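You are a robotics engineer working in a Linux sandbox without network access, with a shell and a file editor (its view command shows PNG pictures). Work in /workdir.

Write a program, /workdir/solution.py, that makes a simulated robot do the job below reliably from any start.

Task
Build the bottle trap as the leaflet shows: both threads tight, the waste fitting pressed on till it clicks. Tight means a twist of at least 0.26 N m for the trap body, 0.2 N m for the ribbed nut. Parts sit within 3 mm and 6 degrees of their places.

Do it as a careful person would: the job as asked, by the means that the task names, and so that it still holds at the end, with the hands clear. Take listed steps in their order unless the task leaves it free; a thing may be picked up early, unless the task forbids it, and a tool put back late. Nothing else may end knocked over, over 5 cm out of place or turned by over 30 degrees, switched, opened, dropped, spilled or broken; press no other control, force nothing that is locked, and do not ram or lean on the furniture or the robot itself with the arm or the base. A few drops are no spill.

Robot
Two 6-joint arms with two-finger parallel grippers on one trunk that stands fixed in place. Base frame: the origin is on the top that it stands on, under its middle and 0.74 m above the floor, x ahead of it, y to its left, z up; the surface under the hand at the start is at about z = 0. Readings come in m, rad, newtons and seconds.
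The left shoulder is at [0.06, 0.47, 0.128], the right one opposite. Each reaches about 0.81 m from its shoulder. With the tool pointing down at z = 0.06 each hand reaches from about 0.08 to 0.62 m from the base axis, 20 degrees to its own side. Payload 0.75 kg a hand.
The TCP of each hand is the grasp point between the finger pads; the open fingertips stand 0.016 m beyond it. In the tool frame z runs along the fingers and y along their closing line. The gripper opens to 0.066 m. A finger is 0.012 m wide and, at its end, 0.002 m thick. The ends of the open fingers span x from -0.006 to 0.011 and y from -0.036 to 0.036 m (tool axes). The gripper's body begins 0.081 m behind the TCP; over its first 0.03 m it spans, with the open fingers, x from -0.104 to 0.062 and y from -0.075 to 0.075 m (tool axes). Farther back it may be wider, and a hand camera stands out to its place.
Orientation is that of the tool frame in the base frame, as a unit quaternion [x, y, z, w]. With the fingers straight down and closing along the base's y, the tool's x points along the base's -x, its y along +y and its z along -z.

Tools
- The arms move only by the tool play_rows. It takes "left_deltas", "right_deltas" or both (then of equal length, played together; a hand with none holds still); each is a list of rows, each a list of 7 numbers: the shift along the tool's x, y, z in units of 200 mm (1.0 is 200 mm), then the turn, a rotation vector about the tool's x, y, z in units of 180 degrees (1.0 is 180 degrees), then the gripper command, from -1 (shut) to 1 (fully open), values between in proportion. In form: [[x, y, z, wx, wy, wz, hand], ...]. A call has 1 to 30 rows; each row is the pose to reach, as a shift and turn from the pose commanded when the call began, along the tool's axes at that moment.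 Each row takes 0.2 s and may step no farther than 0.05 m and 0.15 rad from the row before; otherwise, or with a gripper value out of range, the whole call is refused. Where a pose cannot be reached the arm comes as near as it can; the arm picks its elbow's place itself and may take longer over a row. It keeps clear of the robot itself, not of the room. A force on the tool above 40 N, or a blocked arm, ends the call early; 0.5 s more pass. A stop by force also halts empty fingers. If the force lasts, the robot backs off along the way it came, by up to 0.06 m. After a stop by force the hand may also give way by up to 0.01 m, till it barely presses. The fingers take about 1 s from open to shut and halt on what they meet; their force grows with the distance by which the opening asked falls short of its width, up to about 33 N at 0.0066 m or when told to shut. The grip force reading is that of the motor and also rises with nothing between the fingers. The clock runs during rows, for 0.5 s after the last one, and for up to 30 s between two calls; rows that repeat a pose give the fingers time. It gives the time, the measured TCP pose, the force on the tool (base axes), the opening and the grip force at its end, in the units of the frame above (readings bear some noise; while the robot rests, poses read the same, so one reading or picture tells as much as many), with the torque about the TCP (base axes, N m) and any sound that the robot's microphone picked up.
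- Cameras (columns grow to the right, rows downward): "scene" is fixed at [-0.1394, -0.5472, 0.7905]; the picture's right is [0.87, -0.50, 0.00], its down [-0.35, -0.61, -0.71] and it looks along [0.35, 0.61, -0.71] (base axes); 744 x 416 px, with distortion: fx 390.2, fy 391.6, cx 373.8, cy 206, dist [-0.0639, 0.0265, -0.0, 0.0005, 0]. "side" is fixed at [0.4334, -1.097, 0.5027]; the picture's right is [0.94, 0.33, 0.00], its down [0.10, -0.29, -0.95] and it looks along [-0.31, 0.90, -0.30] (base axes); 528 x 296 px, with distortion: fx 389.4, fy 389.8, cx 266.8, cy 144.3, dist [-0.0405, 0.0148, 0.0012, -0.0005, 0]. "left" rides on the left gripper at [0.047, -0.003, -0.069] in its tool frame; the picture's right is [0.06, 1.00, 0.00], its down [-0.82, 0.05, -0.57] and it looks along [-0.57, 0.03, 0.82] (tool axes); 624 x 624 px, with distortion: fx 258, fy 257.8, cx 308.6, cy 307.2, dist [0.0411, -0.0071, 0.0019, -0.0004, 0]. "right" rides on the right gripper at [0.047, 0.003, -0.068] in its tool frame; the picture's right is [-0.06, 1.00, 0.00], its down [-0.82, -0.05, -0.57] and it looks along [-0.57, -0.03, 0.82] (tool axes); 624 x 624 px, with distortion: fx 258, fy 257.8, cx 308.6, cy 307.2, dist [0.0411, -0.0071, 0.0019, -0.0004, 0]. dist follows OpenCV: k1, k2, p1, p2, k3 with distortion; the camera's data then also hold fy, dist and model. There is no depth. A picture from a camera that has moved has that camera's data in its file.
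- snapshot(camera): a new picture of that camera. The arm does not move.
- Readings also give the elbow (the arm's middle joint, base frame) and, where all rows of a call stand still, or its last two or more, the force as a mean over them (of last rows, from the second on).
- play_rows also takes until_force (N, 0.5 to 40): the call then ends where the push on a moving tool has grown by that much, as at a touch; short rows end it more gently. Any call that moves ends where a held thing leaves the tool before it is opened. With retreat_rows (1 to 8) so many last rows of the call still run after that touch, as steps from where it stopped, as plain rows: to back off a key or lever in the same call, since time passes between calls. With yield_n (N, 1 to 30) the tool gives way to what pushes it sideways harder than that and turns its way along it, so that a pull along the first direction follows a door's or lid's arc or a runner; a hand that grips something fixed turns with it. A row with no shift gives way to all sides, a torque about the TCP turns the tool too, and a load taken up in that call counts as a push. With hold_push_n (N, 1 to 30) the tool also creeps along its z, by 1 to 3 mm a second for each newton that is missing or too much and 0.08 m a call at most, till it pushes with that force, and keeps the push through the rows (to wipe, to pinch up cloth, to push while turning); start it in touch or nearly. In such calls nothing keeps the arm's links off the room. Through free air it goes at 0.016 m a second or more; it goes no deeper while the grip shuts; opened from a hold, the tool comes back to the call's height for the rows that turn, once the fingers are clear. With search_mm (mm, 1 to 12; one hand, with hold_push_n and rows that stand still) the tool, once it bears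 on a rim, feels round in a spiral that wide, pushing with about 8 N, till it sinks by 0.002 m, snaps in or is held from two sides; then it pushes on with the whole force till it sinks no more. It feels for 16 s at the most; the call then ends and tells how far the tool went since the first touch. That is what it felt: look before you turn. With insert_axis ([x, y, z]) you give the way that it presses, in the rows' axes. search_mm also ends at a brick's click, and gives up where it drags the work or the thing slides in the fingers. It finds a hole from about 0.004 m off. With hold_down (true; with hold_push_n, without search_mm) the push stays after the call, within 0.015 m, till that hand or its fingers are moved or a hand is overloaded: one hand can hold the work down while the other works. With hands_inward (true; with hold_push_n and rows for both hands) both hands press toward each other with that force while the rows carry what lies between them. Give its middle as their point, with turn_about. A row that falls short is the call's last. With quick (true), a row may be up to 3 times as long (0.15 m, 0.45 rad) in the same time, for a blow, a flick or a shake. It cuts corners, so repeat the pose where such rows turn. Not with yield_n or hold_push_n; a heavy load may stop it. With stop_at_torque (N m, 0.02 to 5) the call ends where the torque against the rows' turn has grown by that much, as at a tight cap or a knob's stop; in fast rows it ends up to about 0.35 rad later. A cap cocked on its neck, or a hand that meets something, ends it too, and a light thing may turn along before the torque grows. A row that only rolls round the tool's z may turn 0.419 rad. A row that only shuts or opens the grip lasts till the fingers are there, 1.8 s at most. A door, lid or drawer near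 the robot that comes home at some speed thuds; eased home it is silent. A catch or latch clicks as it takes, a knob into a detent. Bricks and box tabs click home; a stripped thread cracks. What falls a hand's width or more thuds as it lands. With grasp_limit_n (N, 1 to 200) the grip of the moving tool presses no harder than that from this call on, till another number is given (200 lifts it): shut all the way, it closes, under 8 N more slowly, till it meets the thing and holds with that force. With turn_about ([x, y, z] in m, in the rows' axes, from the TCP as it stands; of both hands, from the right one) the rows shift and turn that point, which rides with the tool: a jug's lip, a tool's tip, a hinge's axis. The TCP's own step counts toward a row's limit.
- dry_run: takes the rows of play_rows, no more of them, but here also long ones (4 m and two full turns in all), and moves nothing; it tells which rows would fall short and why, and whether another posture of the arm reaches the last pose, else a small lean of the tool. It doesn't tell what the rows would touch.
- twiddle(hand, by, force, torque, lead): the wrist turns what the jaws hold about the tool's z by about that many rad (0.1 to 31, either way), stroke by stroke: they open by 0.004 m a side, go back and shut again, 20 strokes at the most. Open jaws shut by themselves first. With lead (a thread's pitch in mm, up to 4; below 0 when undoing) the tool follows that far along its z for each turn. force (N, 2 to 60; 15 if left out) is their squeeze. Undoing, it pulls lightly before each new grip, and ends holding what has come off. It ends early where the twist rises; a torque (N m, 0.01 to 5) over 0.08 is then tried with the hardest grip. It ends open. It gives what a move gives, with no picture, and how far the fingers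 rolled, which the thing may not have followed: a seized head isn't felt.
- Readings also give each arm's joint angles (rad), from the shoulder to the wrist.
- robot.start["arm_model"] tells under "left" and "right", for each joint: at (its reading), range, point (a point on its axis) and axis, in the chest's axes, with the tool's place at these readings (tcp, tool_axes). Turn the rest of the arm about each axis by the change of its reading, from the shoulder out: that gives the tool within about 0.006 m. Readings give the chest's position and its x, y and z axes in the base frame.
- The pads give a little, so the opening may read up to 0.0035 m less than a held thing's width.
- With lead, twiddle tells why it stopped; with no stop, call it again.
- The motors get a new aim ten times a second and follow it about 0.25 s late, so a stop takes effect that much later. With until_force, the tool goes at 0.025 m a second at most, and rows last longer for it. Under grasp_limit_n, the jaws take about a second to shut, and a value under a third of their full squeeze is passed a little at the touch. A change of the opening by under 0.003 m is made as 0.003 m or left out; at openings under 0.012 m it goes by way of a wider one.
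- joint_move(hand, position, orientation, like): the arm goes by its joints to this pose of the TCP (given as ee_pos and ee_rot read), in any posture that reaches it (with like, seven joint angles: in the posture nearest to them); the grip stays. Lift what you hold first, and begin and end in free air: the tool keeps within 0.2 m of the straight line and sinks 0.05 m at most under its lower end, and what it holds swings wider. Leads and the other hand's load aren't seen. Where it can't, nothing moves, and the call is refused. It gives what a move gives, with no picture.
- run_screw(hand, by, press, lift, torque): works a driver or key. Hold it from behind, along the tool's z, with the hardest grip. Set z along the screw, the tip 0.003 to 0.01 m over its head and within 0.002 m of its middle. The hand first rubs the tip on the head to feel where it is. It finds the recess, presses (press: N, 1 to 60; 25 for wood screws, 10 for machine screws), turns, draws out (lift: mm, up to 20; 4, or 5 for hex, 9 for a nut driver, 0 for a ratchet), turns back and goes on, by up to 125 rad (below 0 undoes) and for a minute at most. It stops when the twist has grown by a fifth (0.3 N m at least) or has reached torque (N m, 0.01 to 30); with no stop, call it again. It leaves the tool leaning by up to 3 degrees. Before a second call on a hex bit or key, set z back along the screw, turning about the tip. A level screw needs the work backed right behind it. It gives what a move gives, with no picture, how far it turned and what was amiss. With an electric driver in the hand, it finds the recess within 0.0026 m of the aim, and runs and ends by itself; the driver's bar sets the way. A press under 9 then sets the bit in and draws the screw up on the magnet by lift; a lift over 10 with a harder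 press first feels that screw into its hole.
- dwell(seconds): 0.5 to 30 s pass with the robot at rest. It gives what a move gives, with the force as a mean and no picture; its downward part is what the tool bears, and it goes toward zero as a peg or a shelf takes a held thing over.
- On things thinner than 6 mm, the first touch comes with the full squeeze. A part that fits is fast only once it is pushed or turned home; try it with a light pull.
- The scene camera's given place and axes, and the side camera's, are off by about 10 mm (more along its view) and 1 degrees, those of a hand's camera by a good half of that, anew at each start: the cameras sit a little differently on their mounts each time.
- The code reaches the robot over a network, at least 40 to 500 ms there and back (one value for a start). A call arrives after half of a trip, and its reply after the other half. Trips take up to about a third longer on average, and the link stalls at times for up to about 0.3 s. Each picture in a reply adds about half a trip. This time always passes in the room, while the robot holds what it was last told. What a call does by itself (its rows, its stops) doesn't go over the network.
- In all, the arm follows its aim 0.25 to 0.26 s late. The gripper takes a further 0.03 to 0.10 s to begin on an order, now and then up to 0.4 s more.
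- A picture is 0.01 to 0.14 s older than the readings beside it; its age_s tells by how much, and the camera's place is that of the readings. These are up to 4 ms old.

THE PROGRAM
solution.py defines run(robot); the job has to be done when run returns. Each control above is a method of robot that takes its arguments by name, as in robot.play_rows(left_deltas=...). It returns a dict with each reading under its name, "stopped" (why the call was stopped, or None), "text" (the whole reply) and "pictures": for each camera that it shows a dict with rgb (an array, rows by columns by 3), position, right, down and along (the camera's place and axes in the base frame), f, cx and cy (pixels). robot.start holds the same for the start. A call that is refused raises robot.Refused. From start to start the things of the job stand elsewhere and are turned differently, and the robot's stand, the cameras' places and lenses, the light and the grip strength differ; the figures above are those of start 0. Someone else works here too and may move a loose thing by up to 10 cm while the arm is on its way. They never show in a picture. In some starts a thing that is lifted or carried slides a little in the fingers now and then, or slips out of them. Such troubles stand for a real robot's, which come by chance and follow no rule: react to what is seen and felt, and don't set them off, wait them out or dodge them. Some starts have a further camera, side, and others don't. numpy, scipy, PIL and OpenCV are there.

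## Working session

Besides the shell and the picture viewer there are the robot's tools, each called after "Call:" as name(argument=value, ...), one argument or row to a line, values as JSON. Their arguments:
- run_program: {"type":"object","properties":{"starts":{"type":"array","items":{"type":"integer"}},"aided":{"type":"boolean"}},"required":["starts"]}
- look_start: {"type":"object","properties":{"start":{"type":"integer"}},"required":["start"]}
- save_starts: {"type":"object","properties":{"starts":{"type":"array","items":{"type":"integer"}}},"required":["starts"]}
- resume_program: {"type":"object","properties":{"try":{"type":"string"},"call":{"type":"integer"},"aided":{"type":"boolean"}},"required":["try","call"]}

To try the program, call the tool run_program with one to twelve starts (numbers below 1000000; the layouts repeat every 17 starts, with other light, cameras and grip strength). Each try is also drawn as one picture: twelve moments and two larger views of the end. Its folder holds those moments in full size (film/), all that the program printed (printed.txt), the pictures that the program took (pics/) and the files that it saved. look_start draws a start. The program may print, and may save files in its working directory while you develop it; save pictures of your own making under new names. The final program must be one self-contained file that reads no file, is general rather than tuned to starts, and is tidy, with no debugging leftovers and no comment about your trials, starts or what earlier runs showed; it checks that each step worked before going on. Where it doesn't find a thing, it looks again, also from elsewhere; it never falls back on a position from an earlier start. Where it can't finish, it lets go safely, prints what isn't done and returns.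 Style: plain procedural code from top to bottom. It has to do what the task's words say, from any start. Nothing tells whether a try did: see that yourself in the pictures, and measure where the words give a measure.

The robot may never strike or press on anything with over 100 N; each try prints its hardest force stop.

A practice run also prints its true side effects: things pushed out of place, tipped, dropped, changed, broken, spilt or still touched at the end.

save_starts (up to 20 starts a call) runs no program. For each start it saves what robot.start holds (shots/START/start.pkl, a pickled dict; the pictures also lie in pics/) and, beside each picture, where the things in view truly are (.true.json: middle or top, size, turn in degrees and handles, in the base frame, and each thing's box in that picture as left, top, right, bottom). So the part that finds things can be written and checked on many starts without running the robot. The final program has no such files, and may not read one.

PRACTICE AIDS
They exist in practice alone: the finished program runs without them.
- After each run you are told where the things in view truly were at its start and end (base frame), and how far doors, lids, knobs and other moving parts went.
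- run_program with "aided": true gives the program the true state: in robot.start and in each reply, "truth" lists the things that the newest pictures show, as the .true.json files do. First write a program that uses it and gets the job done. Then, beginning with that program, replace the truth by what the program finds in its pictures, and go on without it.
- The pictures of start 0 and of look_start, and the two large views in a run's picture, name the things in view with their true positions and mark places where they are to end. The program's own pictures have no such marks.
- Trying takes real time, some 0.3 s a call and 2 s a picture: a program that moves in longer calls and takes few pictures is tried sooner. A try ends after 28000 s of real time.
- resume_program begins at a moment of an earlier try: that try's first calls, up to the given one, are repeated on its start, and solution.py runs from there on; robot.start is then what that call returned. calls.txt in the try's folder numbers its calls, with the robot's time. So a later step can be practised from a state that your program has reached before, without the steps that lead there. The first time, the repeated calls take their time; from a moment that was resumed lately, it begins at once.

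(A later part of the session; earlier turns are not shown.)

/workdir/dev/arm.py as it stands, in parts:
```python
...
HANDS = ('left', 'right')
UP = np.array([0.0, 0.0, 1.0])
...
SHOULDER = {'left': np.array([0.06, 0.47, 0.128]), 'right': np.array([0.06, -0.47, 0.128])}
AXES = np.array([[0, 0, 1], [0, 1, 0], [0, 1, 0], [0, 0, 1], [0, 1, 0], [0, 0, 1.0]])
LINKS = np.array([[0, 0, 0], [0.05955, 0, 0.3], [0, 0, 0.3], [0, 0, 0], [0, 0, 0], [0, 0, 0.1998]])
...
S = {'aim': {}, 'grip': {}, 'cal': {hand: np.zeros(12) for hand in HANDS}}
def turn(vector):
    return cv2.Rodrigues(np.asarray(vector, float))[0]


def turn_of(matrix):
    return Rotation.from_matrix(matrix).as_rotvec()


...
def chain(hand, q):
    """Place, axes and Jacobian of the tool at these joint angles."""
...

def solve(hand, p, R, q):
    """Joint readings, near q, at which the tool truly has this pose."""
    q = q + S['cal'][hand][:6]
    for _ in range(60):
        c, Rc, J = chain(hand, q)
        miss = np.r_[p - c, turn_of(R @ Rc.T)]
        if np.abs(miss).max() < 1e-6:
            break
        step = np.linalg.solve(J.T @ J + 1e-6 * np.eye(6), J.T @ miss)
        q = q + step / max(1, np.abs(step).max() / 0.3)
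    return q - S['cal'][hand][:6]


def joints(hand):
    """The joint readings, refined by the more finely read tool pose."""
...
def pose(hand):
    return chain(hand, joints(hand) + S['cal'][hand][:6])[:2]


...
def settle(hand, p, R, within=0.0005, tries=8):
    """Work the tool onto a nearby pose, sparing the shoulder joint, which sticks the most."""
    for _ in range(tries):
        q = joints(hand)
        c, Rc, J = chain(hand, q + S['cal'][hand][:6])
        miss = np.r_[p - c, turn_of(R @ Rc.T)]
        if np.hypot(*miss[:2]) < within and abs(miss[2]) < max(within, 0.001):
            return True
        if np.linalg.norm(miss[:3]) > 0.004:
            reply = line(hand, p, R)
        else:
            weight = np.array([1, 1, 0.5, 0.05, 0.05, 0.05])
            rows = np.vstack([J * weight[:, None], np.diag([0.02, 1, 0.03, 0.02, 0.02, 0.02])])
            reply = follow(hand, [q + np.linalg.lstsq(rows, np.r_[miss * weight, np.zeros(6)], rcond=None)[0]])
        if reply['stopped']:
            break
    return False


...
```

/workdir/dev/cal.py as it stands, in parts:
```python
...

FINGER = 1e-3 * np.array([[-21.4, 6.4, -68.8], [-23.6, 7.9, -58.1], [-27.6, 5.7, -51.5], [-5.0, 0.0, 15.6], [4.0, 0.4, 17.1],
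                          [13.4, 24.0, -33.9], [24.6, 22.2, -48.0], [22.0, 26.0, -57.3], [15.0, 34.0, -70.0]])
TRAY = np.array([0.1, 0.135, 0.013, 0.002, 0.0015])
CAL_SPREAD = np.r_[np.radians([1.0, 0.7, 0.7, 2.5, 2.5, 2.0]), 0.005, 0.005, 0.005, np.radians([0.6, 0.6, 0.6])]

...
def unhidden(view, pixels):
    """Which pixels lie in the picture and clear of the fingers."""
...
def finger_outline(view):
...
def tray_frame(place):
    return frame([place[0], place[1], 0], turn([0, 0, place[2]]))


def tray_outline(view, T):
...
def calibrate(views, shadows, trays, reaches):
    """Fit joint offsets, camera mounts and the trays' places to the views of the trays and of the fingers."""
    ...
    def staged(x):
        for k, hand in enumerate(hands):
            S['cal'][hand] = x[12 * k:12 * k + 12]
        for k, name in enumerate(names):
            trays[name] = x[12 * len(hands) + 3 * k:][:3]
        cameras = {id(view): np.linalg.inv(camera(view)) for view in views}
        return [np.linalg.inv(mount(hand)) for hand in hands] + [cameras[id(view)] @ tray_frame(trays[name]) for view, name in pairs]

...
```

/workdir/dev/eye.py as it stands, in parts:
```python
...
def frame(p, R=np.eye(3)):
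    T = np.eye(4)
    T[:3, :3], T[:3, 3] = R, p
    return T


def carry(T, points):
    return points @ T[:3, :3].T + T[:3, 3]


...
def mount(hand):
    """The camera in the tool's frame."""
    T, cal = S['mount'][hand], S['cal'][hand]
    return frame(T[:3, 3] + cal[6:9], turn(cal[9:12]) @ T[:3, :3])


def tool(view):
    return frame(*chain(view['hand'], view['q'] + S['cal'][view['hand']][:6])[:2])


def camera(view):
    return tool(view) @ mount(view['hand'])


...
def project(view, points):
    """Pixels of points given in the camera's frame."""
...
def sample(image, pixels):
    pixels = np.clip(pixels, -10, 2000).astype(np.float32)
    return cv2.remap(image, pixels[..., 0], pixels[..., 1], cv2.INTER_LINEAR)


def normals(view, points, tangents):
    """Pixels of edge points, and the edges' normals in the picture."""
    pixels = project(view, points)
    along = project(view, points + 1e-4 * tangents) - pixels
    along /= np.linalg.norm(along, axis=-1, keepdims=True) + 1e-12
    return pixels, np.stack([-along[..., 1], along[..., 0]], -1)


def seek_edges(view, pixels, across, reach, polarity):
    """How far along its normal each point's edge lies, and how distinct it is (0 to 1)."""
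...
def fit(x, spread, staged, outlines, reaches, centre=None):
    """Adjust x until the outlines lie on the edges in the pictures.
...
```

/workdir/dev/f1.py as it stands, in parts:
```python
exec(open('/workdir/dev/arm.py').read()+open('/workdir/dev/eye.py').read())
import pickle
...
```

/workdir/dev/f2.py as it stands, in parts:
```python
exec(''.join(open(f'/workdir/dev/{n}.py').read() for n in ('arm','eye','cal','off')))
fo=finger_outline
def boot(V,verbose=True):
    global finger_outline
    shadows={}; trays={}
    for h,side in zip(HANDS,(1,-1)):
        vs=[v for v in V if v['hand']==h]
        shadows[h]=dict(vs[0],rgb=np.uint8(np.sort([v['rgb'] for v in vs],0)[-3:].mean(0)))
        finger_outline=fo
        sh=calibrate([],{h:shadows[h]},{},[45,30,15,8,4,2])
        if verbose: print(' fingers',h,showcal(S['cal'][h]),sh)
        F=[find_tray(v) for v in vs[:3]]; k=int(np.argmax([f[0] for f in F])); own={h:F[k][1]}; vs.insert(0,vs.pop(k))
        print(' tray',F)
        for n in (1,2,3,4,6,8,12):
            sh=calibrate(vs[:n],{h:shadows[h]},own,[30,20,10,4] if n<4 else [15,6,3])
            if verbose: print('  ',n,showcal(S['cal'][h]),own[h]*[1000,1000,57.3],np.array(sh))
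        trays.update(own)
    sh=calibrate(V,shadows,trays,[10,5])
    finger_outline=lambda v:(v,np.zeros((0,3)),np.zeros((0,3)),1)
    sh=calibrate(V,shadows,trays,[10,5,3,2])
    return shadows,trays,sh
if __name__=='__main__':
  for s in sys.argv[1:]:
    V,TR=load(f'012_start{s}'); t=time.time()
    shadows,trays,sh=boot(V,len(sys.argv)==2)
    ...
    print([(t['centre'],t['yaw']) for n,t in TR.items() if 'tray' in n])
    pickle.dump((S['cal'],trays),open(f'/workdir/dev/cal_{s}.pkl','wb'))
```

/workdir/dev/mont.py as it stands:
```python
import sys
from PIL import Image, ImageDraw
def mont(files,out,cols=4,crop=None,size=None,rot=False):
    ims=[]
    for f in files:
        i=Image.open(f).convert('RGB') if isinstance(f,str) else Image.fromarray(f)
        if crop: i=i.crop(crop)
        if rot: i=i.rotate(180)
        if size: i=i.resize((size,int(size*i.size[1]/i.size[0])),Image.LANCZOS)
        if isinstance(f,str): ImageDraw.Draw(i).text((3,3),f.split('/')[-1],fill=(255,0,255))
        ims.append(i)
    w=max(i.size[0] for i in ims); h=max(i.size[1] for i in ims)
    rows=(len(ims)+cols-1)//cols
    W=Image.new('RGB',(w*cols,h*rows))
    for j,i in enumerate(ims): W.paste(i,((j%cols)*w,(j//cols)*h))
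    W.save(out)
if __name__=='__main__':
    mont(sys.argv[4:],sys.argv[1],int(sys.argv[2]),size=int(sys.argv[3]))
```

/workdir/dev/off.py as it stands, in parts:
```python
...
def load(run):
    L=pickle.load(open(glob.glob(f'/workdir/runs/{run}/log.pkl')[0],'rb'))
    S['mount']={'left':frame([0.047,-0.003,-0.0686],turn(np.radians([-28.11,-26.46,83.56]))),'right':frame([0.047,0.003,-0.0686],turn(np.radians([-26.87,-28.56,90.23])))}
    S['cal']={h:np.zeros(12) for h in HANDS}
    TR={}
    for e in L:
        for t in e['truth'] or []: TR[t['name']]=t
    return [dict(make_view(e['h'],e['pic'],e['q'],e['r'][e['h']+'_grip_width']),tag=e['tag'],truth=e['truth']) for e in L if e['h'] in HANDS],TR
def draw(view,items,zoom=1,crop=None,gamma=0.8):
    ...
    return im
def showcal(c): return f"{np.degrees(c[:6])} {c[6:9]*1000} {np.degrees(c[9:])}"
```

```bash
cd /workdir; cat > dev/f4.py <<'E'
exec(''.join(open(f'/workdir/dev/{n}.py').read() for n in ('arm','eye','cal','off')))
from scipy.optimize import least_squares
def gather(V,trays,reach=4):
    C=[]
    for v in V:
        for n,p in trays.items():
            T=np.linalg.inv(camera(v))@tray_frame(p); _,P,D,_=tray_outline(v,T)
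            if len(P)<6: continue
            u,a=normals(v,carry(T,P),D@T[:3,:3].T); s,c=seek_edges(v,u,a,reach,1); k=c>0.7
            out=np.cross(D,UP); 
            C.append((v,n,out[k],D[k],(P*D).sum(1)[k],a[k],((u*a).sum(1)+s)[k]))
    return C
def chain2(h,q,L,base):
    p,R=SHOULDER[h]+base[:3],turn(base[3:6])
    for ax,l,a in zip(AXES,L,q): R=R@turn(ax*a); p=p+R@l
    return frame(p,R)
def run(s,free):
    V,TR=load(f'012_start{s}'); S['cal'],trays=pickle.load(open(f'/workdir/dev/cal_{s}.pkl','rb'))
    C=gather(V,trays)
    G={'cal':(np.r_[S['cal']['left'],S['cal']['right']],np.r_[CAL_SPREAD,CAL_SPREAD]),'trays':(np.r_[trays['left'],trays['right']],np.ones(6)),
       'TRAY':(np.zeros(5),np.array([2,2,2,1,1])*1e-3),'lens':(np.zeros(8),np.array([5,5,5,0.02]*2)),'base':(np.zeros(12),np.array([.003,.003,.003,.01,.01,1e-6]*2)),'links':(np.zeros(6),np.ones(6)*0.003),
       'sag':(np.zeros(4),np.ones(4)*0.003),'z':(np.zeros(1),np.ones(1)*0.005),'gain':(np.zeros(12),np.ones(12)*0.01),'play':(np.zeros(6),np.ones(6)*0.005)}
    names=['cal','trays']+free
    def unpack(x):
        P={k:v[0] for k,v in G.items()}; i=0
        for n in names: P[n]=x[i:i+len(G[n][0])]; i+=len(G[n][0])
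        return P
    prev={}
    for v in V:
        v['dir']=np.sign(v['q']-prev.get(v['hand'],v['q'])); prev[v['hand']]=v['q']
    def res(x,split=False):
        P=unpack(x); out=[]; cams={}; TT=TRAY+P['TRAY']
        for v,n,o,D,st,a,goal in C:
            i=HANDS.index(v['hand']); c=P['cal'][12*i:12*i+12]
            if id(v) not in cams:
                L=LINKS.copy(); L[1,2]+=P['links'][3*i]; L[2,2]+=P['links'][3*i+1]; L[1,0]+=P['links'][3*i+2]
                q=v['q']+c[:6]+P['gain'][6*i:6*i+6]*(v['q']-[1.3*(2*i-1),0,1.6,0,1.5,0])+P['play']*v['dir']; el=0.05955*np.cos(q[1])+0.3*np.sin(q[1]); fo=0.3*np.sin(q[1]+q[2]); ha=np.sin(q[1]+q[2]+q[4])
                q[1]+=P['sag'][0]*(7.4*el+11.3*(el+fo)+0.7*ha-4); q[2]+=P['sag'][1]*(11.3*fo+0.7*ha-3); q[4]+=P['sag'][2]*ha; q[3]+=P['sag'][3]*np.sin(q[3])
                M=S['mount'][v['hand']]
                cams[id(v)]=np.linalg.inv(chain2(v['hand'],q,L,P['base'][6*i:6*i+6]+[0,0,P['z'][0],0,0,0])@frame(M[:3,3]+c[6:9],turn(c[9:])@M[:3,:3]))
            T=cams[id(v)]@tray_frame(P['trays'][3*HANDS.index(n):][:3]); eye=np.linalg.inv(T)[:3,3]
            half=np.where(np.abs(o[:,0])>0.5,TT[0],TT[1]); b=o@eye-half; r=np.where(b>0,TT[4],TT[3]); lev=np.where(b>0,r,TT[2]-r); sl=np.arctan2(-b,eye[2]-lev)
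            X=o*(half-r+r*np.cos(sl))[:,None]+UP*(lev+r*np.sin(sl))[:,None]+D*st[:,None]
            l=P['lens'][4*i:4*i+4]; fx,fy,cx,cy,d=v['lens']
            out.append((project({'lens':(fx+l[0],fy+l[0],cx+l[1],cy+l[2],d+np.array([l[3],0,0,0,0]))},carry(T,X))*a).sum(1)-goal)
        if split: return out
        return np.concatenate(out+[3*(P[n]-(G[n][0] if n=='trays' else 0))/G[n][1]*0.3 for n in names])
    x0=np.concatenate([G[n][0] for n in names]); sc=np.concatenate([G[n][1] if n!='trays' else np.ones(6)*0.01 for n in names])
    r=least_squares(res,x0,x_scale=sc,loss='cauchy',f_scale=0.7,max_nfev=15); P=unpack(r.x); o=res(r.x,True)
    tt=sorted([(t['centre'][:2]+[t['yaw']%180]) for n,t in TR.items() if 'tray' in n],key=lambda t:-t[1])
    print(s,free,'mad',round(np.median(np.abs(np.concatenate(o))),3),'trayerr',(P['trays'].reshape(2,3)*[1000,1000,57.3]-np.array(tt)*[1000,1000,1]).ravel(),{n:P[n]*(1 if n=='lens' else 1000) for n in free})
    return P,C,o
if __name__=='__main__':
  for s in (13,19,5):
    for free in ([],['TRAY'],['TRAY','lens'],['TRAY','base'],['TRAY','links'],['TRAY','sag'],['TRAY','gain'],['TRAY','play']): run(s,free)
E
time python3 dev/f4.py
```

```text
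13 [] mad 0.335 trayerr [ 6.22  0.2   0.73 10.47 -2.08  1.06] {}
13 ['TRAY'] mad 0.299 trayerr [ 5.61 -0.21  0.78  9.71 -1.49  0.99] {'TRAY': array([-1.61, -1.82, -4.33, -7.48, -5.44])}
13 ['TRAY', 'lens'] mad 0.275 trayerr [ 5.65 -0.07  0.77 10.05 -1.05  1.06] {'TRAY': array([-1.32, -1.4 , -3.38, -5.72, -3.63]), 'lens': array([ 1.06, -0.73,  0.27, -0.  ,  4.78, -1.  ,  0.86,  0.  ])}
13 ['TRAY', 'base'] mad 0.235 trayerr [ 6.47 -0.74  0.82 10.74 -1.11  0.92] {'TRAY': array([-1.51, -1.66, -5.42, -5.28, -8.15]), 'base': array([ 0.42, -0.97, -3.64,  0.15, -1.16,  0.  , -0.42,  0.97, -3.3 ,  0.37, -8.11,  0.  ])}
13 ['TRAY', 'links'] mad 0.253 trayerr [ 5.86 -1.03  0.79  9.7  -2.55  1.01] {'TRAY': array([-1.44, -1.53, -5.14, -8.15, -5.66]), 'links': array([ 1.44,  1.71,  2.22, -0.67,  0.19, -0.24])}
13 ['TRAY', 'sag'] mad 0.254 trayerr [ 5.78 -0.62  0.77  9.76 -1.74  0.95] {'TRAY': array([-1.38, -1.49, -4.51, -6.07, -6.02]), 'sag': array([-0.41, -1.41,  2.21, -0.84])}
13 ['TRAY', 'gain'] mad 0.264 trayerr [ 5.49 -0.89  0.78  9.54 -3.09  1.02] {'TRAY': array([-0.66, -0.62, -4.34, -5.86, -3.98]), 'gain': array([ 3.9 ,  0.75,  4.81, -1.57,  0.5 , -0.12, -6.93,  2.29, -0.82, -1.94,  7.83, -0.41])}
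13 ['TRAY', 'play'] mad 0.24 trayerr [ 5.81 -0.52  0.76  9.7  -1.37  0.94] {'TRAY': array([-2.09, -2.34, -5.73, -9.89, -7.14]), 'play': array([-1.  , -0.33,  0.31, -0.3 , -0.03, -1.43])}
19 [] mad 0.348 trayerr [ 6.32  2.14  0.42 10.18 -1.45  0.97] {}
19 ['TRAY'] mad 0.325 trayerr [ 6.52  2.04  0.42 10.57 -0.76  0.98] {'TRAY': array([-0.79, -1.21, -3.92, -6.49, -3.29])}
19 ['TRAY', 'lens'] mad 0.304 trayerr [ 6.78  1.5   0.36 10.91 -1.47  0.97] {'TRAY': array([-0.98, -1.36, -5.41, -8.67, -4.32]), 'lens': array([-0.85, -1.45,  0.71, -0.  ,  2.63, -0.97, -0.09,  0.  ])}
19 ['TRAY', 'base'] mad 0.3 trayerr [ 6.73  0.98  0.36 10.42 -1.9   0.9 ] {'TRAY': array([-1.14, -1.6 , -6.42, -7.8 , -7.83]), 'base': array([ 0.44, -1.2 , -3.45, -1.08, -0.97,  0.  , -0.44,  1.2 , -0.09, -3.17, -2.08,  0.  ])}
19 ['TRAY', 'links'] mad 0.322 trayerr [ 6.34  1.41  0.47 10.17 -2.03  0.99] {'TRAY': array([-0.24, -0.43, -2.28, -2.97, -1.69]), 'links': array([ 2.46, -0.03, -0.34, -0.83, -0.62,  2.62])}
19 ['TRAY', 'sag'] mad 0.321 trayerr [ 6.49  1.98  0.42 10.62 -1.02  1.  ] {'TRAY': array([-1.05, -1.48, -5.48, -7.76, -6.05]), 'sag': array([-0.18, -3.19,  4.1 , -0.76])}
19 ['TRAY', 'gain'] mad 0.274 trayerr [ 6.81 -0.28  0.33  9.6  -4.19  0.83] {'TRAY': array([-0.18, -0.4 , -2.75, -3.91, -2.34]), 'gain': array([ 5.4 ,  2.08,  6.01,  2.23, -2.5 ,  0.27, -4.93,  2.85,  0.36, -2.43,  8.66,  0.26])}
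19 ['TRAY', 'play'] mad 0.318 trayerr [ 6.01  1.84  0.36 10.22 -0.47  0.96] {'TRAY': array([-1.1 , -1.5 , -4.18, -7.48, -3.74]), 'play': array([-0.75, -0.68, -0.32, -0.05, -0.2 , -1.29])}
5 [] mad 0.348 trayerr [-0.49  0.81 -0.39 -0.35 -0.87  0.12] {}
5 ['TRAY'] mad 0.321 trayerr [-0.48  0.37 -0.39 -0.46 -0.3   0.18] {'TRAY': array([-0.15, -0.39, -1.64, -0.48, -1.23])}
5 ['TRAY', 'lens'] mad 0.298 trayerr [-0.54  0.37 -0.47 -0.41 -0.29  0.23] {'TRAY': array([-0.16, -0.32, -1.54, -0.77, -0.59]), 'lens': array([ 0.55, -0.89,  0.05,  0.  ,  1.7 , -0.16, -0.38,  0.  ])}
5 ['TRAY', 'base'] mad 0.264 trayerr [-0.18  0.5  -0.23  0.48  0.08  0.26] {'TRAY': array([-0.14, -0.21, -3.54,  0.94, -5.31]), 'base': array([  0.09,   0.01,  -4.49,   3.17,   0.29,   0.  ,  -0.09,  -0.01,  -4.  ,   2.52, -10.32,  -0.  ])}
5 ['TRAY', 'links'] mad 0.309 trayerr [-0.44  0.2  -0.38 -0.39 -0.36  0.21] {'TRAY': array([-0.21, -0.4 , -1.9 , -0.61, -1.64]), 'links': array([-0.47,  0.66, -0.13,  0.21, -0.62,  0.37])}
5 ['TRAY', 'sag'] mad 0.305 trayerr [-0.56  0.42 -0.39 -0.48 -0.28  0.19] {'TRAY': array([-0.08, -0.27, -1.95, -0.08, -1.82]), 'sag': array([-0.12, -4.17,  4.46, -2.15])}
5 ['TRAY', 'gain'] mad 0.302 trayerr [-0.91  0.94 -0.31 -0.44  0.5   0.27] {'TRAY': array([-0.09, -0.26, -2.1 , -0.41, -1.55]), 'gain': array([-1.26, -2.33, -1.82, -6.23, -0.95,  0.87, -3.74, -0.63,  0.97,  3.22,  3.46,  0.53])}
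5 ['TRAY', 'play'] mad 0.301 trayerr [-0.61  0.47 -0.41 -0.6  -0.55  0.18] {'TRAY': array([-0.29, -0.54, -2.72, -1.39, -3.05]), 'play': array([-0.22,  0.33,  0.28, -0.32, -0.29,  0.29])}
real	2m2.521s
user	2m27.001s
sys	0m0.497s
```

```bash
cd /workdir; python3 - <<'E'
s=open('dev/f4.py').read()
s=s.replace("names=['cal','trays']+free","""names=['cal','trays']+free
    tt=np.array(sorted([(t['centre'][:2]+[np.radians(t['yaw']%180)]) for n,t in TR.items() if 'tray' in n],key=lambda t:-t[1])).ravel()
    G['base']=(np.zeros(12),np.array([.02,.02,.003,.01,.01,1e-6]*2))""")
s=s.replace("for n in names])\n    x0","for n in names]+[np.repeat((P['trays']-tt)/np.array([.0005,.0005,.005]*2),20)*0.3])\n    x0")
s=s[:s.index("if __name__")]+"""
for s in (13,19,5,0,3,6,12):
    P,C,o=run(s,['base']); print('   ',showcal(P['cal'][:12]),showcal(P['cal'][12:]))
"""
open('dev/f5.py','w').write(s)
E
python3 dev/f5.py
```

```text
13 ['base'] mad 0.324 trayerr [-0.35  0.71  0.32 -0.16 -1.79  0.46] {'base': array([ -5.17,   0.84,  -0.49,   3.82,  -1.81,   0.  , -14.54,   1.74,   0.88,  -2.73, -10.1 ,   0.  ])}
    [ 0.53  0.36 -0.88 -0.84 -0.19 -2.18] [-6.86  2.59  4.24] [-0.19  0.4  -0.09] [ 0.51  0.12  0.08 -2.08 -4.09 -0.49] [-0.22 -3.8  -2.3 ] [ 0.65 -0.06 -0.02]
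19 ['base'] mad 0.336 trayerr [ 0.1   2.92 -0.08 -0.1  -0.47  0.36] {'base': array([ -4.47,   2.02,  -1.72,  -4.86,  -3.07,   0.  , -13.53,   2.42,   1.8 ,  -2.75,  -5.05,   0.  ])}
    [ 0.35 -0.05  0.3  -0.5  -0.98  2.33] [-12.13  -1.9   12.05] [0.6  0.53 0.08] [ 0.41  0.42 -0.57 -2.13 -3.    1.05] [ 5.19 -1.68 -1.46] [-0.04  0.19  0.09]
5 ['base'] mad 0.327 trayerr [-0.11  0.87 -0.31  0.11 -0.87  0.15] {'base': array([  0.47,   0.11,   0.1 ,   6.53,  -0.09,   0.  ,  -0.95,  -0.34,   0.31,   0.08, -10.71,  -0.  ])}
    [ 0.33 -0.48 -0.32 -1.01  0.83  3.3 ] [-6.45  0.02  6.5 ] [ 0.12 -0.22  0.06] [-0.25  0.15  0.21  0.06  0.75  0.23] [ 1.94 -2.84 -1.08] [0.17 0.18 0.04]
0 ['base'] mad 0.324 trayerr [ 0.25  2.2   0.41 -0.25 -0.62  0.28] {'base': array([  1.49,   1.63,   0.61,   4.73, -10.56,   0.  ,  -5.57,  -0.21,   2.16,  -3.84, -15.05,  -0.  ])}
    [ 0.49  0.27 -0.15 -1.43  0.87  0.48] [1.97 1.09 0.29] [0.18 0.17 0.03] [-1.08 -0.03  0.5   3.26 -1.51 -1.51] [ 5.   -2.34 -8.24] [-0.06  0.16 -0.05]
3 ['base'] mad 0.355 trayerr [-0.12  2.64 -0.48  0.11 -0.52  0.04] {'base': array([ 2.39,  1.7 ,  2.33,  2.54,  0.23,  0.  ,  5.46, -0.98,  1.6 , -3.15,  1.87, -0.  ])}
    [ 0.1  -0.28  0.33 -0.24  0.35 -5.55] [ 4.32 -8.71  2.08] [-0.21 -0.15 -0.02] [-0.78 -0.3  -0.13  1.99  2.1   3.56] [ 0.98  2.27 -9.06] [0.48 0.2  0.03]
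6 ['base'] mad 0.227 trayerr [-0.15  0.97 -0.43  0.15 -0.98 -0.21] {'base': array([ 6.73,  1.04,  0.34,  0.63, -7.63, -0.  ,  3.64,  1.33,  0.01, -6.67, 10.15,  0.  ])}
    [-0.02  0.43 -0.21  0.15  2.23  2.64] [-3.76  3.07  6.75] [ 0.07 -0.26  0.04] [ 0.46 -0.21 -0.96 -1.43  1.65  2.66] [-1.72  1.97 -4.97] [-0.12 -0.2   0.04]
12 ['base'] mad 0.29 trayerr [ 0.1   0.73  0.18 -0.1  -1.84 -0.11] {'base': array([-2.28,  1.86,  1.06, -1.68, -0.25,  0.  ,  6.65,  2.14,  0.32, -4.25, -6.01,  0.  ])}
    [ 1.03  0.   -0.25 -2.65 -0.05 -1.  ] [ 0.13 -6.57 -8.53] [-0.22  1.12 -0.05] [ 0.79  0.27  0.23 -2.94  1.75  1.48] [ 3.91  4.05 -9.2 ] [ 0.21 -0.21  0.05]
```

```bash
cd /workdir; cat > dev/f6.py <<'E'
exec(''.join(open(f'/workdir/dev/{n}.py').read() for n in ('arm','eye','cal','off')))
from scipy.optimize import least_squares
V,TR=load('013_start12'); h='right'
S['cal'][h][6:9]=[0,0.00194,-0.007]; S['cal'][h][9:]=np.radians([0.2,0,-0.45])
V=V[:4]; F0=FINGER.copy()
for it in range(4):
    C=[]
    for v in V:
        T=np.linalg.inv(mount(h)); _,P,D,_=finger_outline(v); u,a=normals(v,carry(T,P),D@T[:3,:3].T); s,c=seek_edges(v,u,a,6 if it<2 else 2,1)
        C.append((v,a,(u*a).sum(1)+s,c))
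    def res(x):
        FINGER[2:6]=x[:12].reshape(4,3); S['cal'][h][[7,9,11]]=x[12:]
        T=np.linalg.inv(mount(h))
        return np.concatenate([c*((project(v,carry(T,finger_outline(v)[1]))*a).sum(1)-g) for v,a,g,c in C]+[(x[:12]-F0[2:6].ravel())/0.003])
    r=least_squares(res,np.r_[FINGER[2:6].ravel(),S['cal'][h][[7,9,11]]],loss='cauchy',f_scale=0.4,x_scale=1e-3); res(r.x)
    print(np.median(np.abs(r.fun)),FINGER[2:6].ravel()*1000,showcal(S['cal'][h]))
print(r.fun[:128])
Ds=[]
CAL_SPREAD[6:]*=10
for s in (0,3,5,6,12,13,19):
    V,TR=load(f'012_start{s}'); cal,trays=pickle.load(open(f'/workdir/dev/cal_{s}.pkl','rb'))
    for h in HANDS:
        S['cal'][h]=cal[h].copy(); M=mount(h)
        vs=[v for v in V if v['hand']==h]; sh=dict(vs[0],rgb=np.uint8(np.sort([v['rgb'] for v in vs],0)[-3:].mean(0)))
        r=calibrate([],{h:sh},{},[30,15,8,4,2,2]); Dm=M@np.linalg.inv(mount(h))
        Ds.append(np.r_[Dm[:3,3]*1000,np.degrees(turn_of(Dm[:3,:3]))]); print(s,h,r,Ds[-1],showcal(S['cal'][h])[19:])
print(np.median(Ds,0),np.std(Ds,0))
m=np.median(Ds,0); print(np.round(carry(frame([m[0]/1000,0,m[2]/1000],turn([0,np.radians(m[4]),0])),FINGER)*1000,2).tolist())
E
python3 dev/f6.py
```

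```text
0.06121179985715808 [-30.93   6.9  -51.3   -5.54  -0.11  16.54   4.04   0.4   18.65  13.77  24.25 -33.45] [0. 0. 0. 0. 0. 0.] [ 0.    2.44 -7.  ] [ 0.18  0.   -0.22]
0.05787389724277501 [-31.02   6.93 -51.29  -5.56  -0.1   16.61   4.09   0.38  18.48  13.79  24.4  -33.66] [0. 0. 0. 0. 0. 0.] [ 0.    2.43 -7.  ] [ 0.17  0.   -0.23]
0.06199011676675263 [-31.02   6.93 -51.29  -5.54  -0.1   16.6    4.12   0.36  18.45  13.76  24.45 -33.65] [0. 0. 0. 0. 0. 0.] [ 0.    2.43 -7.  ] [ 0.18  0.   -0.22]
0.06207962220431695 [-31.02   6.93 -51.29  -5.54  -0.1   16.57   4.11   0.36  18.46  13.77  24.43 -33.65] [0. 0. 0. 0. 0. 0.] [ 0.    2.43 -7.  ] [ 0.18  0.   -0.22]
[-0.01  0.11  0.08 -0.01  0.02  0.05  0.04  0.01 -0.01  0.04 -0.04 -0.03 -0.04 -0.05  0.01 -0.12 -0.01 -0.04 -0.03  0.07  0.05  0.05  0.   -0.01 -0.02  0.   -0.07 -0.06 -0.07 -0.01  0.07  0.07  0.24
  0.48  0.35  0.11  0.12  0.05  0.15  0.02  0.08  0.02  0.03  0.02  0.07  0.02 -0.02  0.05  0.06 -0.1   0.01 -0.14 -0.05 -0.08 -0.15 -0.09 -0.   -0.11 -0.12 -0.2  -0.21 -0.22 -0.27 -0.03 -0.12 -0.11
 -0.06 -0.01 -0.1  -0.08  0.01 -0.05  0.02  0.01 -0.08 -0.05 -0.03 -0.08 -0.05  0.03 -0.07  0.02 -0.02 -0.05 -0.07 -0.07  0.05 -0.08 -0.   -0.06 -0.01 -0.1   0.07 -0.13  0.04 -0.02  0.12  0.27  0.22
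  0.05 -0.04 -0.09  0.06  0.01 -0.07  0.04 -0.03 -0.03  0.05 -0.02  0.03 -0.01 -0.   -0.01 -0.08  0.01  0.03 -0.02  0.04 -0.08  0.04  0.02 -0.07  0.07  0.02  0.02  0.14  0.43]
0 left [0.9481654196810732] [ 5.28 -0.84 -2.76  0.04 -0.43  0.29]  [-3.08  0.34  1.45] [-0.11  0.49 -0.24]
0 right [0.961762193389369] [ 5.52  0.23 -0.67 -0.14 -0.49  0.08]  [-0.09 -1.79 -7.85] [ 0.19  0.45 -0.2 ]
3 left [0.9172838041097817] [ 2.7  -0.33 -3.28  0.28 -0.18 -0.37]  [ 0.9  -8.83  2.55] [-0.47  0.1   0.  ]
3 right [0.9546108369761364] [ 5.34  0.28 -1.9  -0.12 -0.45 -0.24]  [-4.26  2.4  -8.15] [0.59 0.53 0.5 ]
5 left [0.8784305417361371] [ 4.61  0.77 -2.09  0.43 -0.38  0.8 ]  [-11.54  -0.79   7.49] [-0.17  0.21 -0.53]
5 right [0.9445241562286113] [ 4.46 -0.16 -2.72 -0.17 -0.19 -0.81]  [-2.73 -1.34  0.79] [0.44 0.4  0.85]
6 left [0.8635009316851331] [ 4.31 -0.27 -0.53  0.13 -0.58 -0.02]  [-8.19  2.71  7.16] [-0.16  0.2   0.22]
6 right [0.9215082587713355] [ 4.47  0.47 -2.26 -0.11 -0.27  0.26]  [-6.7   1.24 -3.5 ] [-0.07  0.13 -0.05]
12 left [0.9620349193177318] [ 4.7  -1.21 -1.06  0.02 -0.34 -0.73]  [-4.82 -4.8  -8.03] [-0.23  1.45  0.71]
12 right [0.9546067589410426] [ 3.71  2.11 -2.51  0.14 -0.25  0.24]  [-0.06  2.6  -6.94] [ 0.22  0.04 -0.17]
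13 left [0.8759447019842315] [ 5.48 -0.27 -1.65  0.13 -0.35  0.57]  [-12.72   2.15   5.7 ] [-0.35  0.76 -0.77]
13 right [0.9125218317369395] [ 3.79  0.28 -1.56 -0.12 -0.2   0.33]  [-4.45 -3.79 -1.81] [ 0.83  0.2  -0.34]
19 left [0.7658179011183763] [ 3.67  0.92 -2.34  0.3  -0.25 -0.09]  [-15.6   -3.08  15.44] [0.27 0.69 0.32]
19 right [0.9554471701032383] [ 4.24  0.28 -0.59 -0.16 -0.24  0.38]  [ 0.44 -1.9  -1.47] [ 0.12  0.48 -0.27]
[ 4.47  0.26 -2.    0.03 -0.31  0.16] [0.78 0.78 0.84 0.19 0.12 0.45]
[[-16.57, 6.4, -70.91], [-18.82, 7.9, -60.22], [-26.28, 6.93, -53.45], [-1.17, -0.1, 14.55], [8.48, 0.36, 16.49], [18.41, 24.43, -35.57], [29.32, 22.2, -49.86], [26.77, 26.0, -59.18], [19.84, 34.0, -71.91]]
```

```bash
cd /workdir; python3 - <<'E'
s=open('dev/cal.py').read()
a=s.index('FINGER ='); b=s.index('TRAY =')
s=s[:a]+'''FINGER = 1e-3 * np.array([[-19.0, 6.4, -70.9], [-22.0, 7.9, -60.2], [-26.28, 6.93, -53.45], [-1.17, -0.1, 14.55],
                          [8.48, 0.36, 16.49], [18.41, 24.43, -35.57], [29.3, 22.2, -49.9], [26.8, 26.0, -59.2], [19.8, 34.0, -71.9]])
'''+s[b:]
s=s.replace("CAL_SPREAD = np.r_[np.radians([1.0, 0.7, 0.7, 2.5, 2.5, 2.0]), 0.005, 0.005, 0.005, np.radians([0.6, 0.6, 0.6])]","CAL_SPREAD = np.r_[np.radians([0.8, 0.6, 0.6, 2.5, 2.5, 2.5]), [0.006] * 3, np.radians([0.6] * 3), 0.004, 0.002, 0.002]")
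s=s.replace("12 * k:12 * k + 12","15 * k:15 * k + 15").replace("12 * len","15 * len")
open('dev/cal.py','w').write(s)
s=open('dev/arm.py').read()
s=s.replace("np.zeros(12)","np.zeros(15)")
s=s.replace('''def solve(hand, p, R, q):
    """Joint readings, near q, at which the tool truly has this pose."""
    q = q + S['cal'][hand][:6]
    for _ in range(60):
        c, Rc, J = chain(hand, q)
''','''def truly(hand, q):
    """The same for joint readings, put right by the calibration."""
    p, R, J = chain(hand, q + S['cal'][hand][:6])
    return p + S['cal'][hand][12:], R, J


def solve(hand, p, R, q):
    """Joint readings, near q, at which the tool truly has this pose."""
    for _ in range(60):
        c, Rc, J = truly(hand, q)
''').replace("    return q - S['cal'][hand][:6]\n","    return q\n").replace("return chain(hand, joints(hand) + S['cal'][hand][:6])[:2]","return truly(hand, joints(hand))[:2]").replace("chain(hand, q + S['cal'][hand][:6])\n        miss","truly(hand, q)\n        miss")
open('dev/arm.py','w').write(s)
s=open('dev/eye.py').read()
s=s.replace("frame(*chain(view['hand'], view['q'] + S['cal'][view['hand']][:6])[:2])","frame(*truly(view['hand'], view['q'])[:2])")
open('dev/eye.py','w').write(s)
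s=open('dev/off.py').read().replace("np.zeros(12)","np.zeros(15)").replace("{np.degrees(c[9:])}","{np.degrees(c[9:12])} {c[12:]*1000}")
open('dev/off.py','w').write(s)
s=open('dev/f2.py').read().replace("    finger_outline=lambda v:(v,np.zeros((0,3)),np.zeros((0,3)),1)\n","").replace("        print(' tray',F)\n","")
open('dev/f2.py','w').write(s)
E
grep -n "truly" dev/arm.py; python3 dev/f2.py 0 3 5 6 12 13 19 | grep -v "^ "
cat > dev/parts.py <<'E'


# ---------------------------------------------------------------- the parts

# Sections through the parts' walls: (radius, height) in mm, outward along the base and up the outside.
SECTIONS = {
    'cup': [(0, 0), (27.5, 0), (27.7, 33.5), (23.7, 34), (23.7, 48), (20.5, 48), (20.5, 3), (0, 3)],
    'ring': [(24.8, 0), (28.3, 0), (28.3, 4), (24.8, 4)],
    'body': [(24.5, 0), (28.3, 0), (28.3, 16), (27.2, 16.5), (27.2, 60), (24.5, 63.5), (19, 63.5), (19, 78), (16.3, 78),
             (16.3, 58), (24.5, 58)],
    'outlet': [(13, 22), (16, 22), (16, 55.5), (13, 55.5)],
    'tube': [(14, 0), (16, 0), (16, 70), (19, 70), (19, 73), (16, 73), (16, 125), (14, 125)],
    'washer': [(16.3, 0), (19.5, 0), (19.5, 6), (16.3, 6)],
    'nut': [(19.5, 0), (24.5, 0), (24.5, 26), (16.5, 26), (16.5, 23), (19.5, 23)],
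    'fitting': [(16.3, 0), (20, 0), (20, 21), (23, 30), (23, 44), (29, 44), (29, 46), (20.5, 46), (20.5, 32), (14, 24), (16.3, 24)],
    'strainer': [(0, 0), (19.5, 0), (19.5, 8), (6, 8), (6, 34), (0, 34)],
}
MARKS = {'tube': [(16, 101), (16, 103)]}
OUTLET = frame([0, 0, 0.036], turn([0, np.pi / 2, 0]))
PIECES = {name: [(name, np.eye(4))] for name in SECTIONS}
PIECES['body'].append(('outlet', OUTLET))
GRAIN = 0.00025


def solid(name):
    """The section as a raster, a little shrunk, for telling what it hides."""
    rasters = S.setdefault('solid', {})
    if name not in rasters:
        raster = np.zeros((520, 130), np.uint8)
        cv2.fillPoly(raster, [np.int32(np.round(1e-3 * np.array(SECTIONS[name]) / GRAIN + [0, 2]))], 1)
        rasters[name] = cv2.erode(raster, np.ones((3, 3), np.uint8))
    return rasters[name]


def blocked(name, points, eye):
    """Which of these points the piece hides from the eye, all in the piece's frame."""
    height = 1e-3 * max(z for _, z in SECTIONS[name])
    ray = eye - points
    length = np.linalg.norm(ray, axis=1, keepdims=True)
    ray = ray / length
    middle = UP * height / 2
    bound = np.hypot(height / 2, 0.03)
    nearest = ((middle - points) * ray).sum(1)
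    near = np.flatnonzero((np.linalg.norm(points + nearest[:, None] * ray - middle, axis=1) < bound) & (nearest > -bound))
    hidden = np.zeros(len(points), bool)
    if len(near):
        steps = np.maximum(nearest[near] - bound, 0.0008)[:, None] + np.arange(0, 2 * bound, 0.0012)
        path = points[near, None] + np.minimum(steps, length[near])[..., None] * ray[near, None]
        cells = np.stack([np.hypot(path[..., 0], path[..., 1]), path[..., 2]], -1) / GRAIN + [0, 2]
        hidden[near] = sample(solid(name), cells).any(1)
    return hidden


def contours(name, eye, gap):
    """Points and tangents of a piece's rims and flanks as seen from the eye, about gap apart."""
    section = 1e-3 * np.array(SECTIONS[name], float)
    walls = np.roll(section, -1, 0) - section
    outward = walls[:, ::-1] * [1, -1] / np.linalg.norm(walls, axis=1, keepdims=True)
    distance, toward = np.hypot(eye[0], eye[1]), np.arctan2(eye[1], eye[0])
    rims = [(corner, outward[k - 1], outward[k]) for k, corner in enumerate(section) if corner[0] > 0]
    rims += [(1e-3 * np.array(mark), np.array([1.0, 0.0]), np.array([1.0, 0.0])) for mark in MARKS.get(name, [])]
    points, tangents = [], []
    for (r, z), before, after in rims:
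        angles = np.linspace(0, 2 * np.pi, max(16, int(2 * np.pi * r / gap)), endpoint=False)
        facing = [nr * (distance * np.cos(angles - toward) - r) + nz * (eye[2] - z) > 0 for nr, nz in (before, after)]
        convex = before[0] * after[1] - before[1] * after[0] > 0
        sharp = before @ after < 0.6 or before @ after == 1
        angles = angles[(facing[0] & facing[1] & sharp) | ((facing[0] ^ facing[1]) & convex)]
        points.append(np.c_[r * np.cos(angles), r * np.sin(angles), np.full(len(angles), z)])
        tangents.append(np.c_[-np.sin(angles), np.cos(angles), np.zeros(len(angles))])
    for start, wall, (nr, nz) in zip(section, walls, outward):
        count = int(np.linalg.norm(wall) / gap)
        grazing = (nr * start[0] - nz * (eye[2] - start[1])) / (nr * distance) if nr > 0.3 else 1
        if count and abs(grazing) < 1:
            r, z = (start + (np.arange(count)[:, None] + 0.5) / count * wall).T
            for angle in toward + np.array([-1, 1]) * np.arccos(grazing):
                points.append(np.c_[r * np.cos(angle), r * np.sin(angle), z])
                tangents.append(np.tile([-nz * np.cos(angle), -nz * np.sin(angle), nr], (count, 1)))
    return np.vstack(points), np.vstack(tangents)


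def part_outline(view, name, T, others=(), spacing=3.0):
    """The visible edges of a part whose pose in the camera's frame is T; others are (name, T) of parts that may hide it."""
    eye = np.linalg.inv(T)[:3, 3]
    gap = max(0.0012, spacing * np.linalg.norm(eye) / view['lens'][0])
    points, tangents = [], []
    for piece, inner in PIECES[name]:
        p, t = contours(piece, carry(np.linalg.inv(inner), eye), gap)
        points.append(carry(inner, p))
        tangents.append(t @ inner[:3, :3].T)
    points, tangents = np.vstack(points), np.vstack(tangents)
    seen = carry(T, points)
    keep = (seen[:, 2] > 0.02) & unhidden(view, project(view, seen))
    for part, where in [(name, T), *others]:
        for piece, inner in PIECES[part]:
            back = np.linalg.inv(where @ inner)
            keep[keep] = ~blocked(piece, carry(back, seen[keep]), back[:3, 3])
    return view, points[keep], tangents[keep], 0
E
cat > dev/p1.py <<'E'
exec(''.join(open(f'/workdir/dev/{n}.py').read() for n in ('arm','eye','cal','parts','off')))
s=sys.argv[1]
V,TR=load(f'012_start{s}'); S['cal'],trays=pickle.load(open(f'/workdir/dev/cal_{s}.pkl','rb'))
tt=np.array(sorted([(t['centre'][:2]) for n,t in TR.items() if 'tray' in n],key=lambda t:-t[1]))
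ims=[]
for name in SECTIONS:
    if name=='outlet': continue
    t=[v for k,v in TR.items() if name in k and 'tray' not in k][0]
    if t['tilt']>20: continue
    c=np.array(t['centre'][:2]); yaw=np.radians(t['yaw'])
    if name=='body': c-=0.0135*np.array([np.cos(yaw),np.sin(yaw)])
    h=HANDS[int(c[1]<0)]; c+=trays[h][:2]-tt[int(c[1]<0)]
    vs=[v for v in V if np.linalg.norm(camera(v)[:2,3]-c)<0.25]
    cams=[np.linalg.inv(camera(v)) for v in vs]
    st=lambda x:[C@frame(x[:3],turn([0,0,yaw])) for C in cams]
    t0=time.time()
    x,sh=fit(np.r_[c,t['foot_top_z'][0]],np.array([0.01,0.01,0.002]),st,lambda P:[part_outline(v,name,T) for v,T in zip(vs,P)],[5,3,2])
    print(name,(x-np.r_[c,t['foot_top_z'][0]])*1000,np.array(sh),time.time()-t0)
    P=st(x); O=[part_outline(v,name,T)[1] for v,T in zip(vs,P)]
    for k in np.argsort([-len(o) for o in O])[:3]:
        u=project(vs[k],carry(P[k],O[k])); m=(u.max(0)+u.min(0))/2; w=int((u.max(0)-u.min(0)).max()+20)
        im=draw(vs[k],[(P[k],O[k])],max(1,round(320/w)),(int(m[0]-w/2),int(m[1]-w/2),w)); ims.append(cv2.resize(im,(320,320)))
mont(ims,'/workdir/pics/a.png',6)
E
python3 dev/p1.py 5
```

```text
43:def truly(hand, q):
50:    """Joint readings, near q, at which the tool truly has this pose."""
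52:        c, Rc, J = truly(hand, q)
73:    return truly(hand, joints(hand))[:2]
170:        c, Rc, J = truly(hand, q)
start 0 5.353086948394775 [0.94 0.96 0.76 0.92 0.83 0.48 0.69 0.   0.72 0.   0.52 0.88 0.59 0.85 0.58 0.73 0.78 0.82 0.89 0.9  0.83 0.79 0.8  0.65 0.   0.62 0.79 0.69 0.89 0.7  0.   0.66 0.   0.62 0.75 0.54 0.5  0.58 0.64
left [ 0.73  0.41 -0.16 -1.41  0.88  0.66] [ 1.74  0.63 -0.53] [ 0.1   0.24 -0.15] [0.1  1.76 0.3 ] [163.24 237.51  98.61]
right [-0.67  0.16 -0.04  3.19 -1.08 -1.29] [ 4.68 -2.2  -9.63] [-0.02  0.25 -0.33] [-0.09 -1.76 -0.25] [ 131.24 -223.23   98.74]
[([0.165, 0.235, 0.009], -82.0), ([0.131, -0.222, 0.007], -82.0)]
start 3 5.264764308929443 [0.91 0.95 0.59 0.71 0.59 0.91 0.48 0.   0.58 0.   0.42 0.63 0.55 0.89 0.38 0.59 0.73 0.66 0.45 0.73 0.71 0.77 0.79 0.86 0.   0.75 0.69 0.64 0.92 0.65 0.   0.61 0.   0.5  0.65 0.52 0.78 0.66 0.77
left [ 0.04 -0.27  0.43 -0.33  0.28 -5.94] [ 5.69 -8.31  0.68] [-0.18 -0.1   0.18] [-1.    1.74  1.17] [124.96 203.47  99.56]
right [-0.7  -0.21  0.01  1.99  1.93  3.24] [ 0.45  2.02 -9.76] [0.39 0.33 0.4 ] [ 1.01 -1.74  1.03] [ 129.46 -258.86   88.07]
[([0.13, 0.201, 0.009], -80.0), ([0.134, -0.258, 0.007], -92.0)]
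start 5 5.2987096309661865 [0.87 0.94 0.81 0.86 0.81 0.31 0.78 0.   0.66 0.   0.53 0.85 0.74 0.86 0.8  0.84 0.79 0.76 0.92 0.85 0.74 0.86 0.85 0.82 0.   0.74 0.8  0.77 0.71 0.72 0.   0.77 0.   0.64 0.72 0.72 0.86 0.62 0.62
left [ 0.31 -0.12 -0.29 -0.99  0.74  3.78] [-6.71 -0.48  5.75] [ 0.08 -0.15 -0.43] [ 0.03  0.67 -0.44] [109.35 234.08  95.61]
right [-0.29  0.21 -0.02  0.05  0.87 -0.56] [ 2.  -1.6 -1.1] [0.3  0.21 0.76] [-0.03 -0.66  0.46] [ 162.66 -229.81  105.19]
[([0.11, 0.233, 0.009], -84.0), ([0.163, -0.229, 0.007], -75.0)]
start 6 5.360440015792847 [0.84 0.92 0.79 0.73 0.72 0.9  0.73 0.   0.72 0.   0.6  0.76 0.62 0.83 0.74 0.59 0.69 0.82 0.74 0.77 0.68 0.28 0.53 0.24 0.   0.72 0.75 0.7  0.88 0.67 0.   0.58 0.   0.56 0.72 0.52 0.89 0.59 0.62
left [ 0.18  0.39 -0.22  0.17  2.31  2.43] [-3.28  2.89  5.98] [ 0.   -0.34  0.27] [ 1.29 -0.06 -0.4 ] [118.79 267.35  99.78]
right [ 0.67  0.11 -0.61 -1.5   1.32  2.78] [-1.86  0.97 -5.39] [-0.26 -0.13 -0.12] [-1.29  0.06  0.38] [  99.97 -224.36   98.08]
[([0.125, 0.267, 0.007], 100.0), ([0.104, -0.222, 0.009], 98.0)]
start 12 5.335003137588501 [0.96 0.95 0.74 0.92 0.71 0.72 0.63 0.   0.58 0.   0.53 0.92 0.6  0.93 0.69 0.84 0.63 0.87 0.85 0.92 0.83 0.69 0.74 0.86 0.   0.7  0.72 0.72 0.89 0.54 0.   0.47 0.   0.49 0.81 0.71 0.91 0.56 0.67
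left [ 0.3  -0.24 -0.08 -2.6  -0.13 -1.81] [-0.03 -4.49 -9.76] [0.01 1.2  0.77] [ 0.62 -0.16  0.66] [163.6  260.07  95.42]
right [ 0.1   0.33  0.31 -2.96  1.66  1.72] [ 4.76  2.27 -8.89] [ 0.02 -0.18 -0.26] [-0.61  0.16  0.27] [  93.35 -231.83   82.32]
[([0.163, 0.262, 0.009], -84.0), ([0.099, -0.227, 0.007], -97.0)]
start 13 5.477251291275024 [0.87 0.91 0.84 0.76 0.55 0.34 0.82 0.   0.69 0.   0.58 0.76 0.77 0.81 0.68 0.76 0.81 0.69 0.27 0.71 0.79 0.88 0.73 0.82 0.   0.53 0.74 0.68 0.85 0.55 0.   0.66 0.   0.54 0.37 0.19 0.79 0.59 0.66
left [ 0.79  0.4  -0.63 -0.81 -0.45 -1.53] [-7.99  2.39  3.81] [-0.17  0.57 -0.69] [ 2.18 -0.29  0.13] [157.98 252.63  87.49]
right [ 0.64  0.16  0.12 -2.13 -4.03 -0.25] [ 0.35 -4.01 -3.48] [ 0.68 -0.08 -0.4 ] [-2.18  0.29  1.19] [ 219.96 -258.54   85.77]
[([0.15, 0.253, 0.007], 87.0), ([0.21, -0.255, 0.009], 85.0)]
start 19 4.913089990615845 [0.76 0.95 0.78 0.86 0.76 0.75 0.7  0.   0.63 0.   0.56 0.79 0.68 0.8  0.77 0.8  0.75 0.72 0.32 0.78 0.55 0.82 0.76 0.84 0.   0.47 0.82 0.72 0.73 0.73 0.1  0.81 0.   0.53 0.38 0.42 0.93 0.59 0.73
left [ 0.63 -0.28  0.26 -0.51 -0.92  1.94] [-10.84  -2.87  13.44] [0.44 0.41 0.4 ] [ 2.03 -0.73 -0.15] [157.19 220.22 118.15]
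right [ 0.71  0.38 -0.42 -2.16 -3.    1.45] [ 5.17 -2.15 -2.98] [-0.03  0.21 -0.34] [-2.04  0.72  0.66] [ 139.28 -226.47   99.7 ]
[([0.15, 0.219, 0.009], -62.0), ([0.13, -0.224, 0.007], -81.0)]
cup [-0.68 -1.09  1.  ] [0.53 0.56 0.   0.75 0.72 0.58 0.76 0.6  0.3  0.   0.73 0.72 0.64 0.7  0.65] 0.18733525276184082
ring [-1.21 -1.11 -0.22] [0.88 0.9  0.81 0.77 0.92 0.9  0.87 0.9  0.   0.81 0.59 0.  ] 0.09745478630065918
body [-0.62 -1.18  0.49] [0.81 0.72 0.72 0.69 0.73 0.67 0.68 0.81 0.   0.61 0.43 0.  ] 0.19482016563415527
tube [ 0.06 -1.21 -0.04] [0.74 0.75 0.75 0.57 0.75 0.72 0.74 0.77 0.   0.   0.   0.  ] 0.12314748764038086
washer [-1.83  0.46 -0.07] [0.   0.86 0.9  0.76 0.51 0.58 0.86 0.87 0.77 0.86 0.   0.59 0.8  0.  ] 0.10428118705749512
nut [-2.18  0.05 -0.72] [0.93 0.7  0.86 0.79 0.79 0.7  0.9  0.87 0.  ] 0.07015752792358398
fitting [-1.08  0.29 -1.27] [0.31 0.49 0.65 0.77 0.61 0.49 0.48 0.64 0.65 0.63 0.7  0.68 0.58 0.59 0.  ] 0.14670705795288086
strainer [ 0.24 -0.08 -0.76] [0.83 0.68 0.7  0.64 0.7  0.73 0.72 0.75 0.44 0.   0.   0.  ] 0.06557035446166992
```

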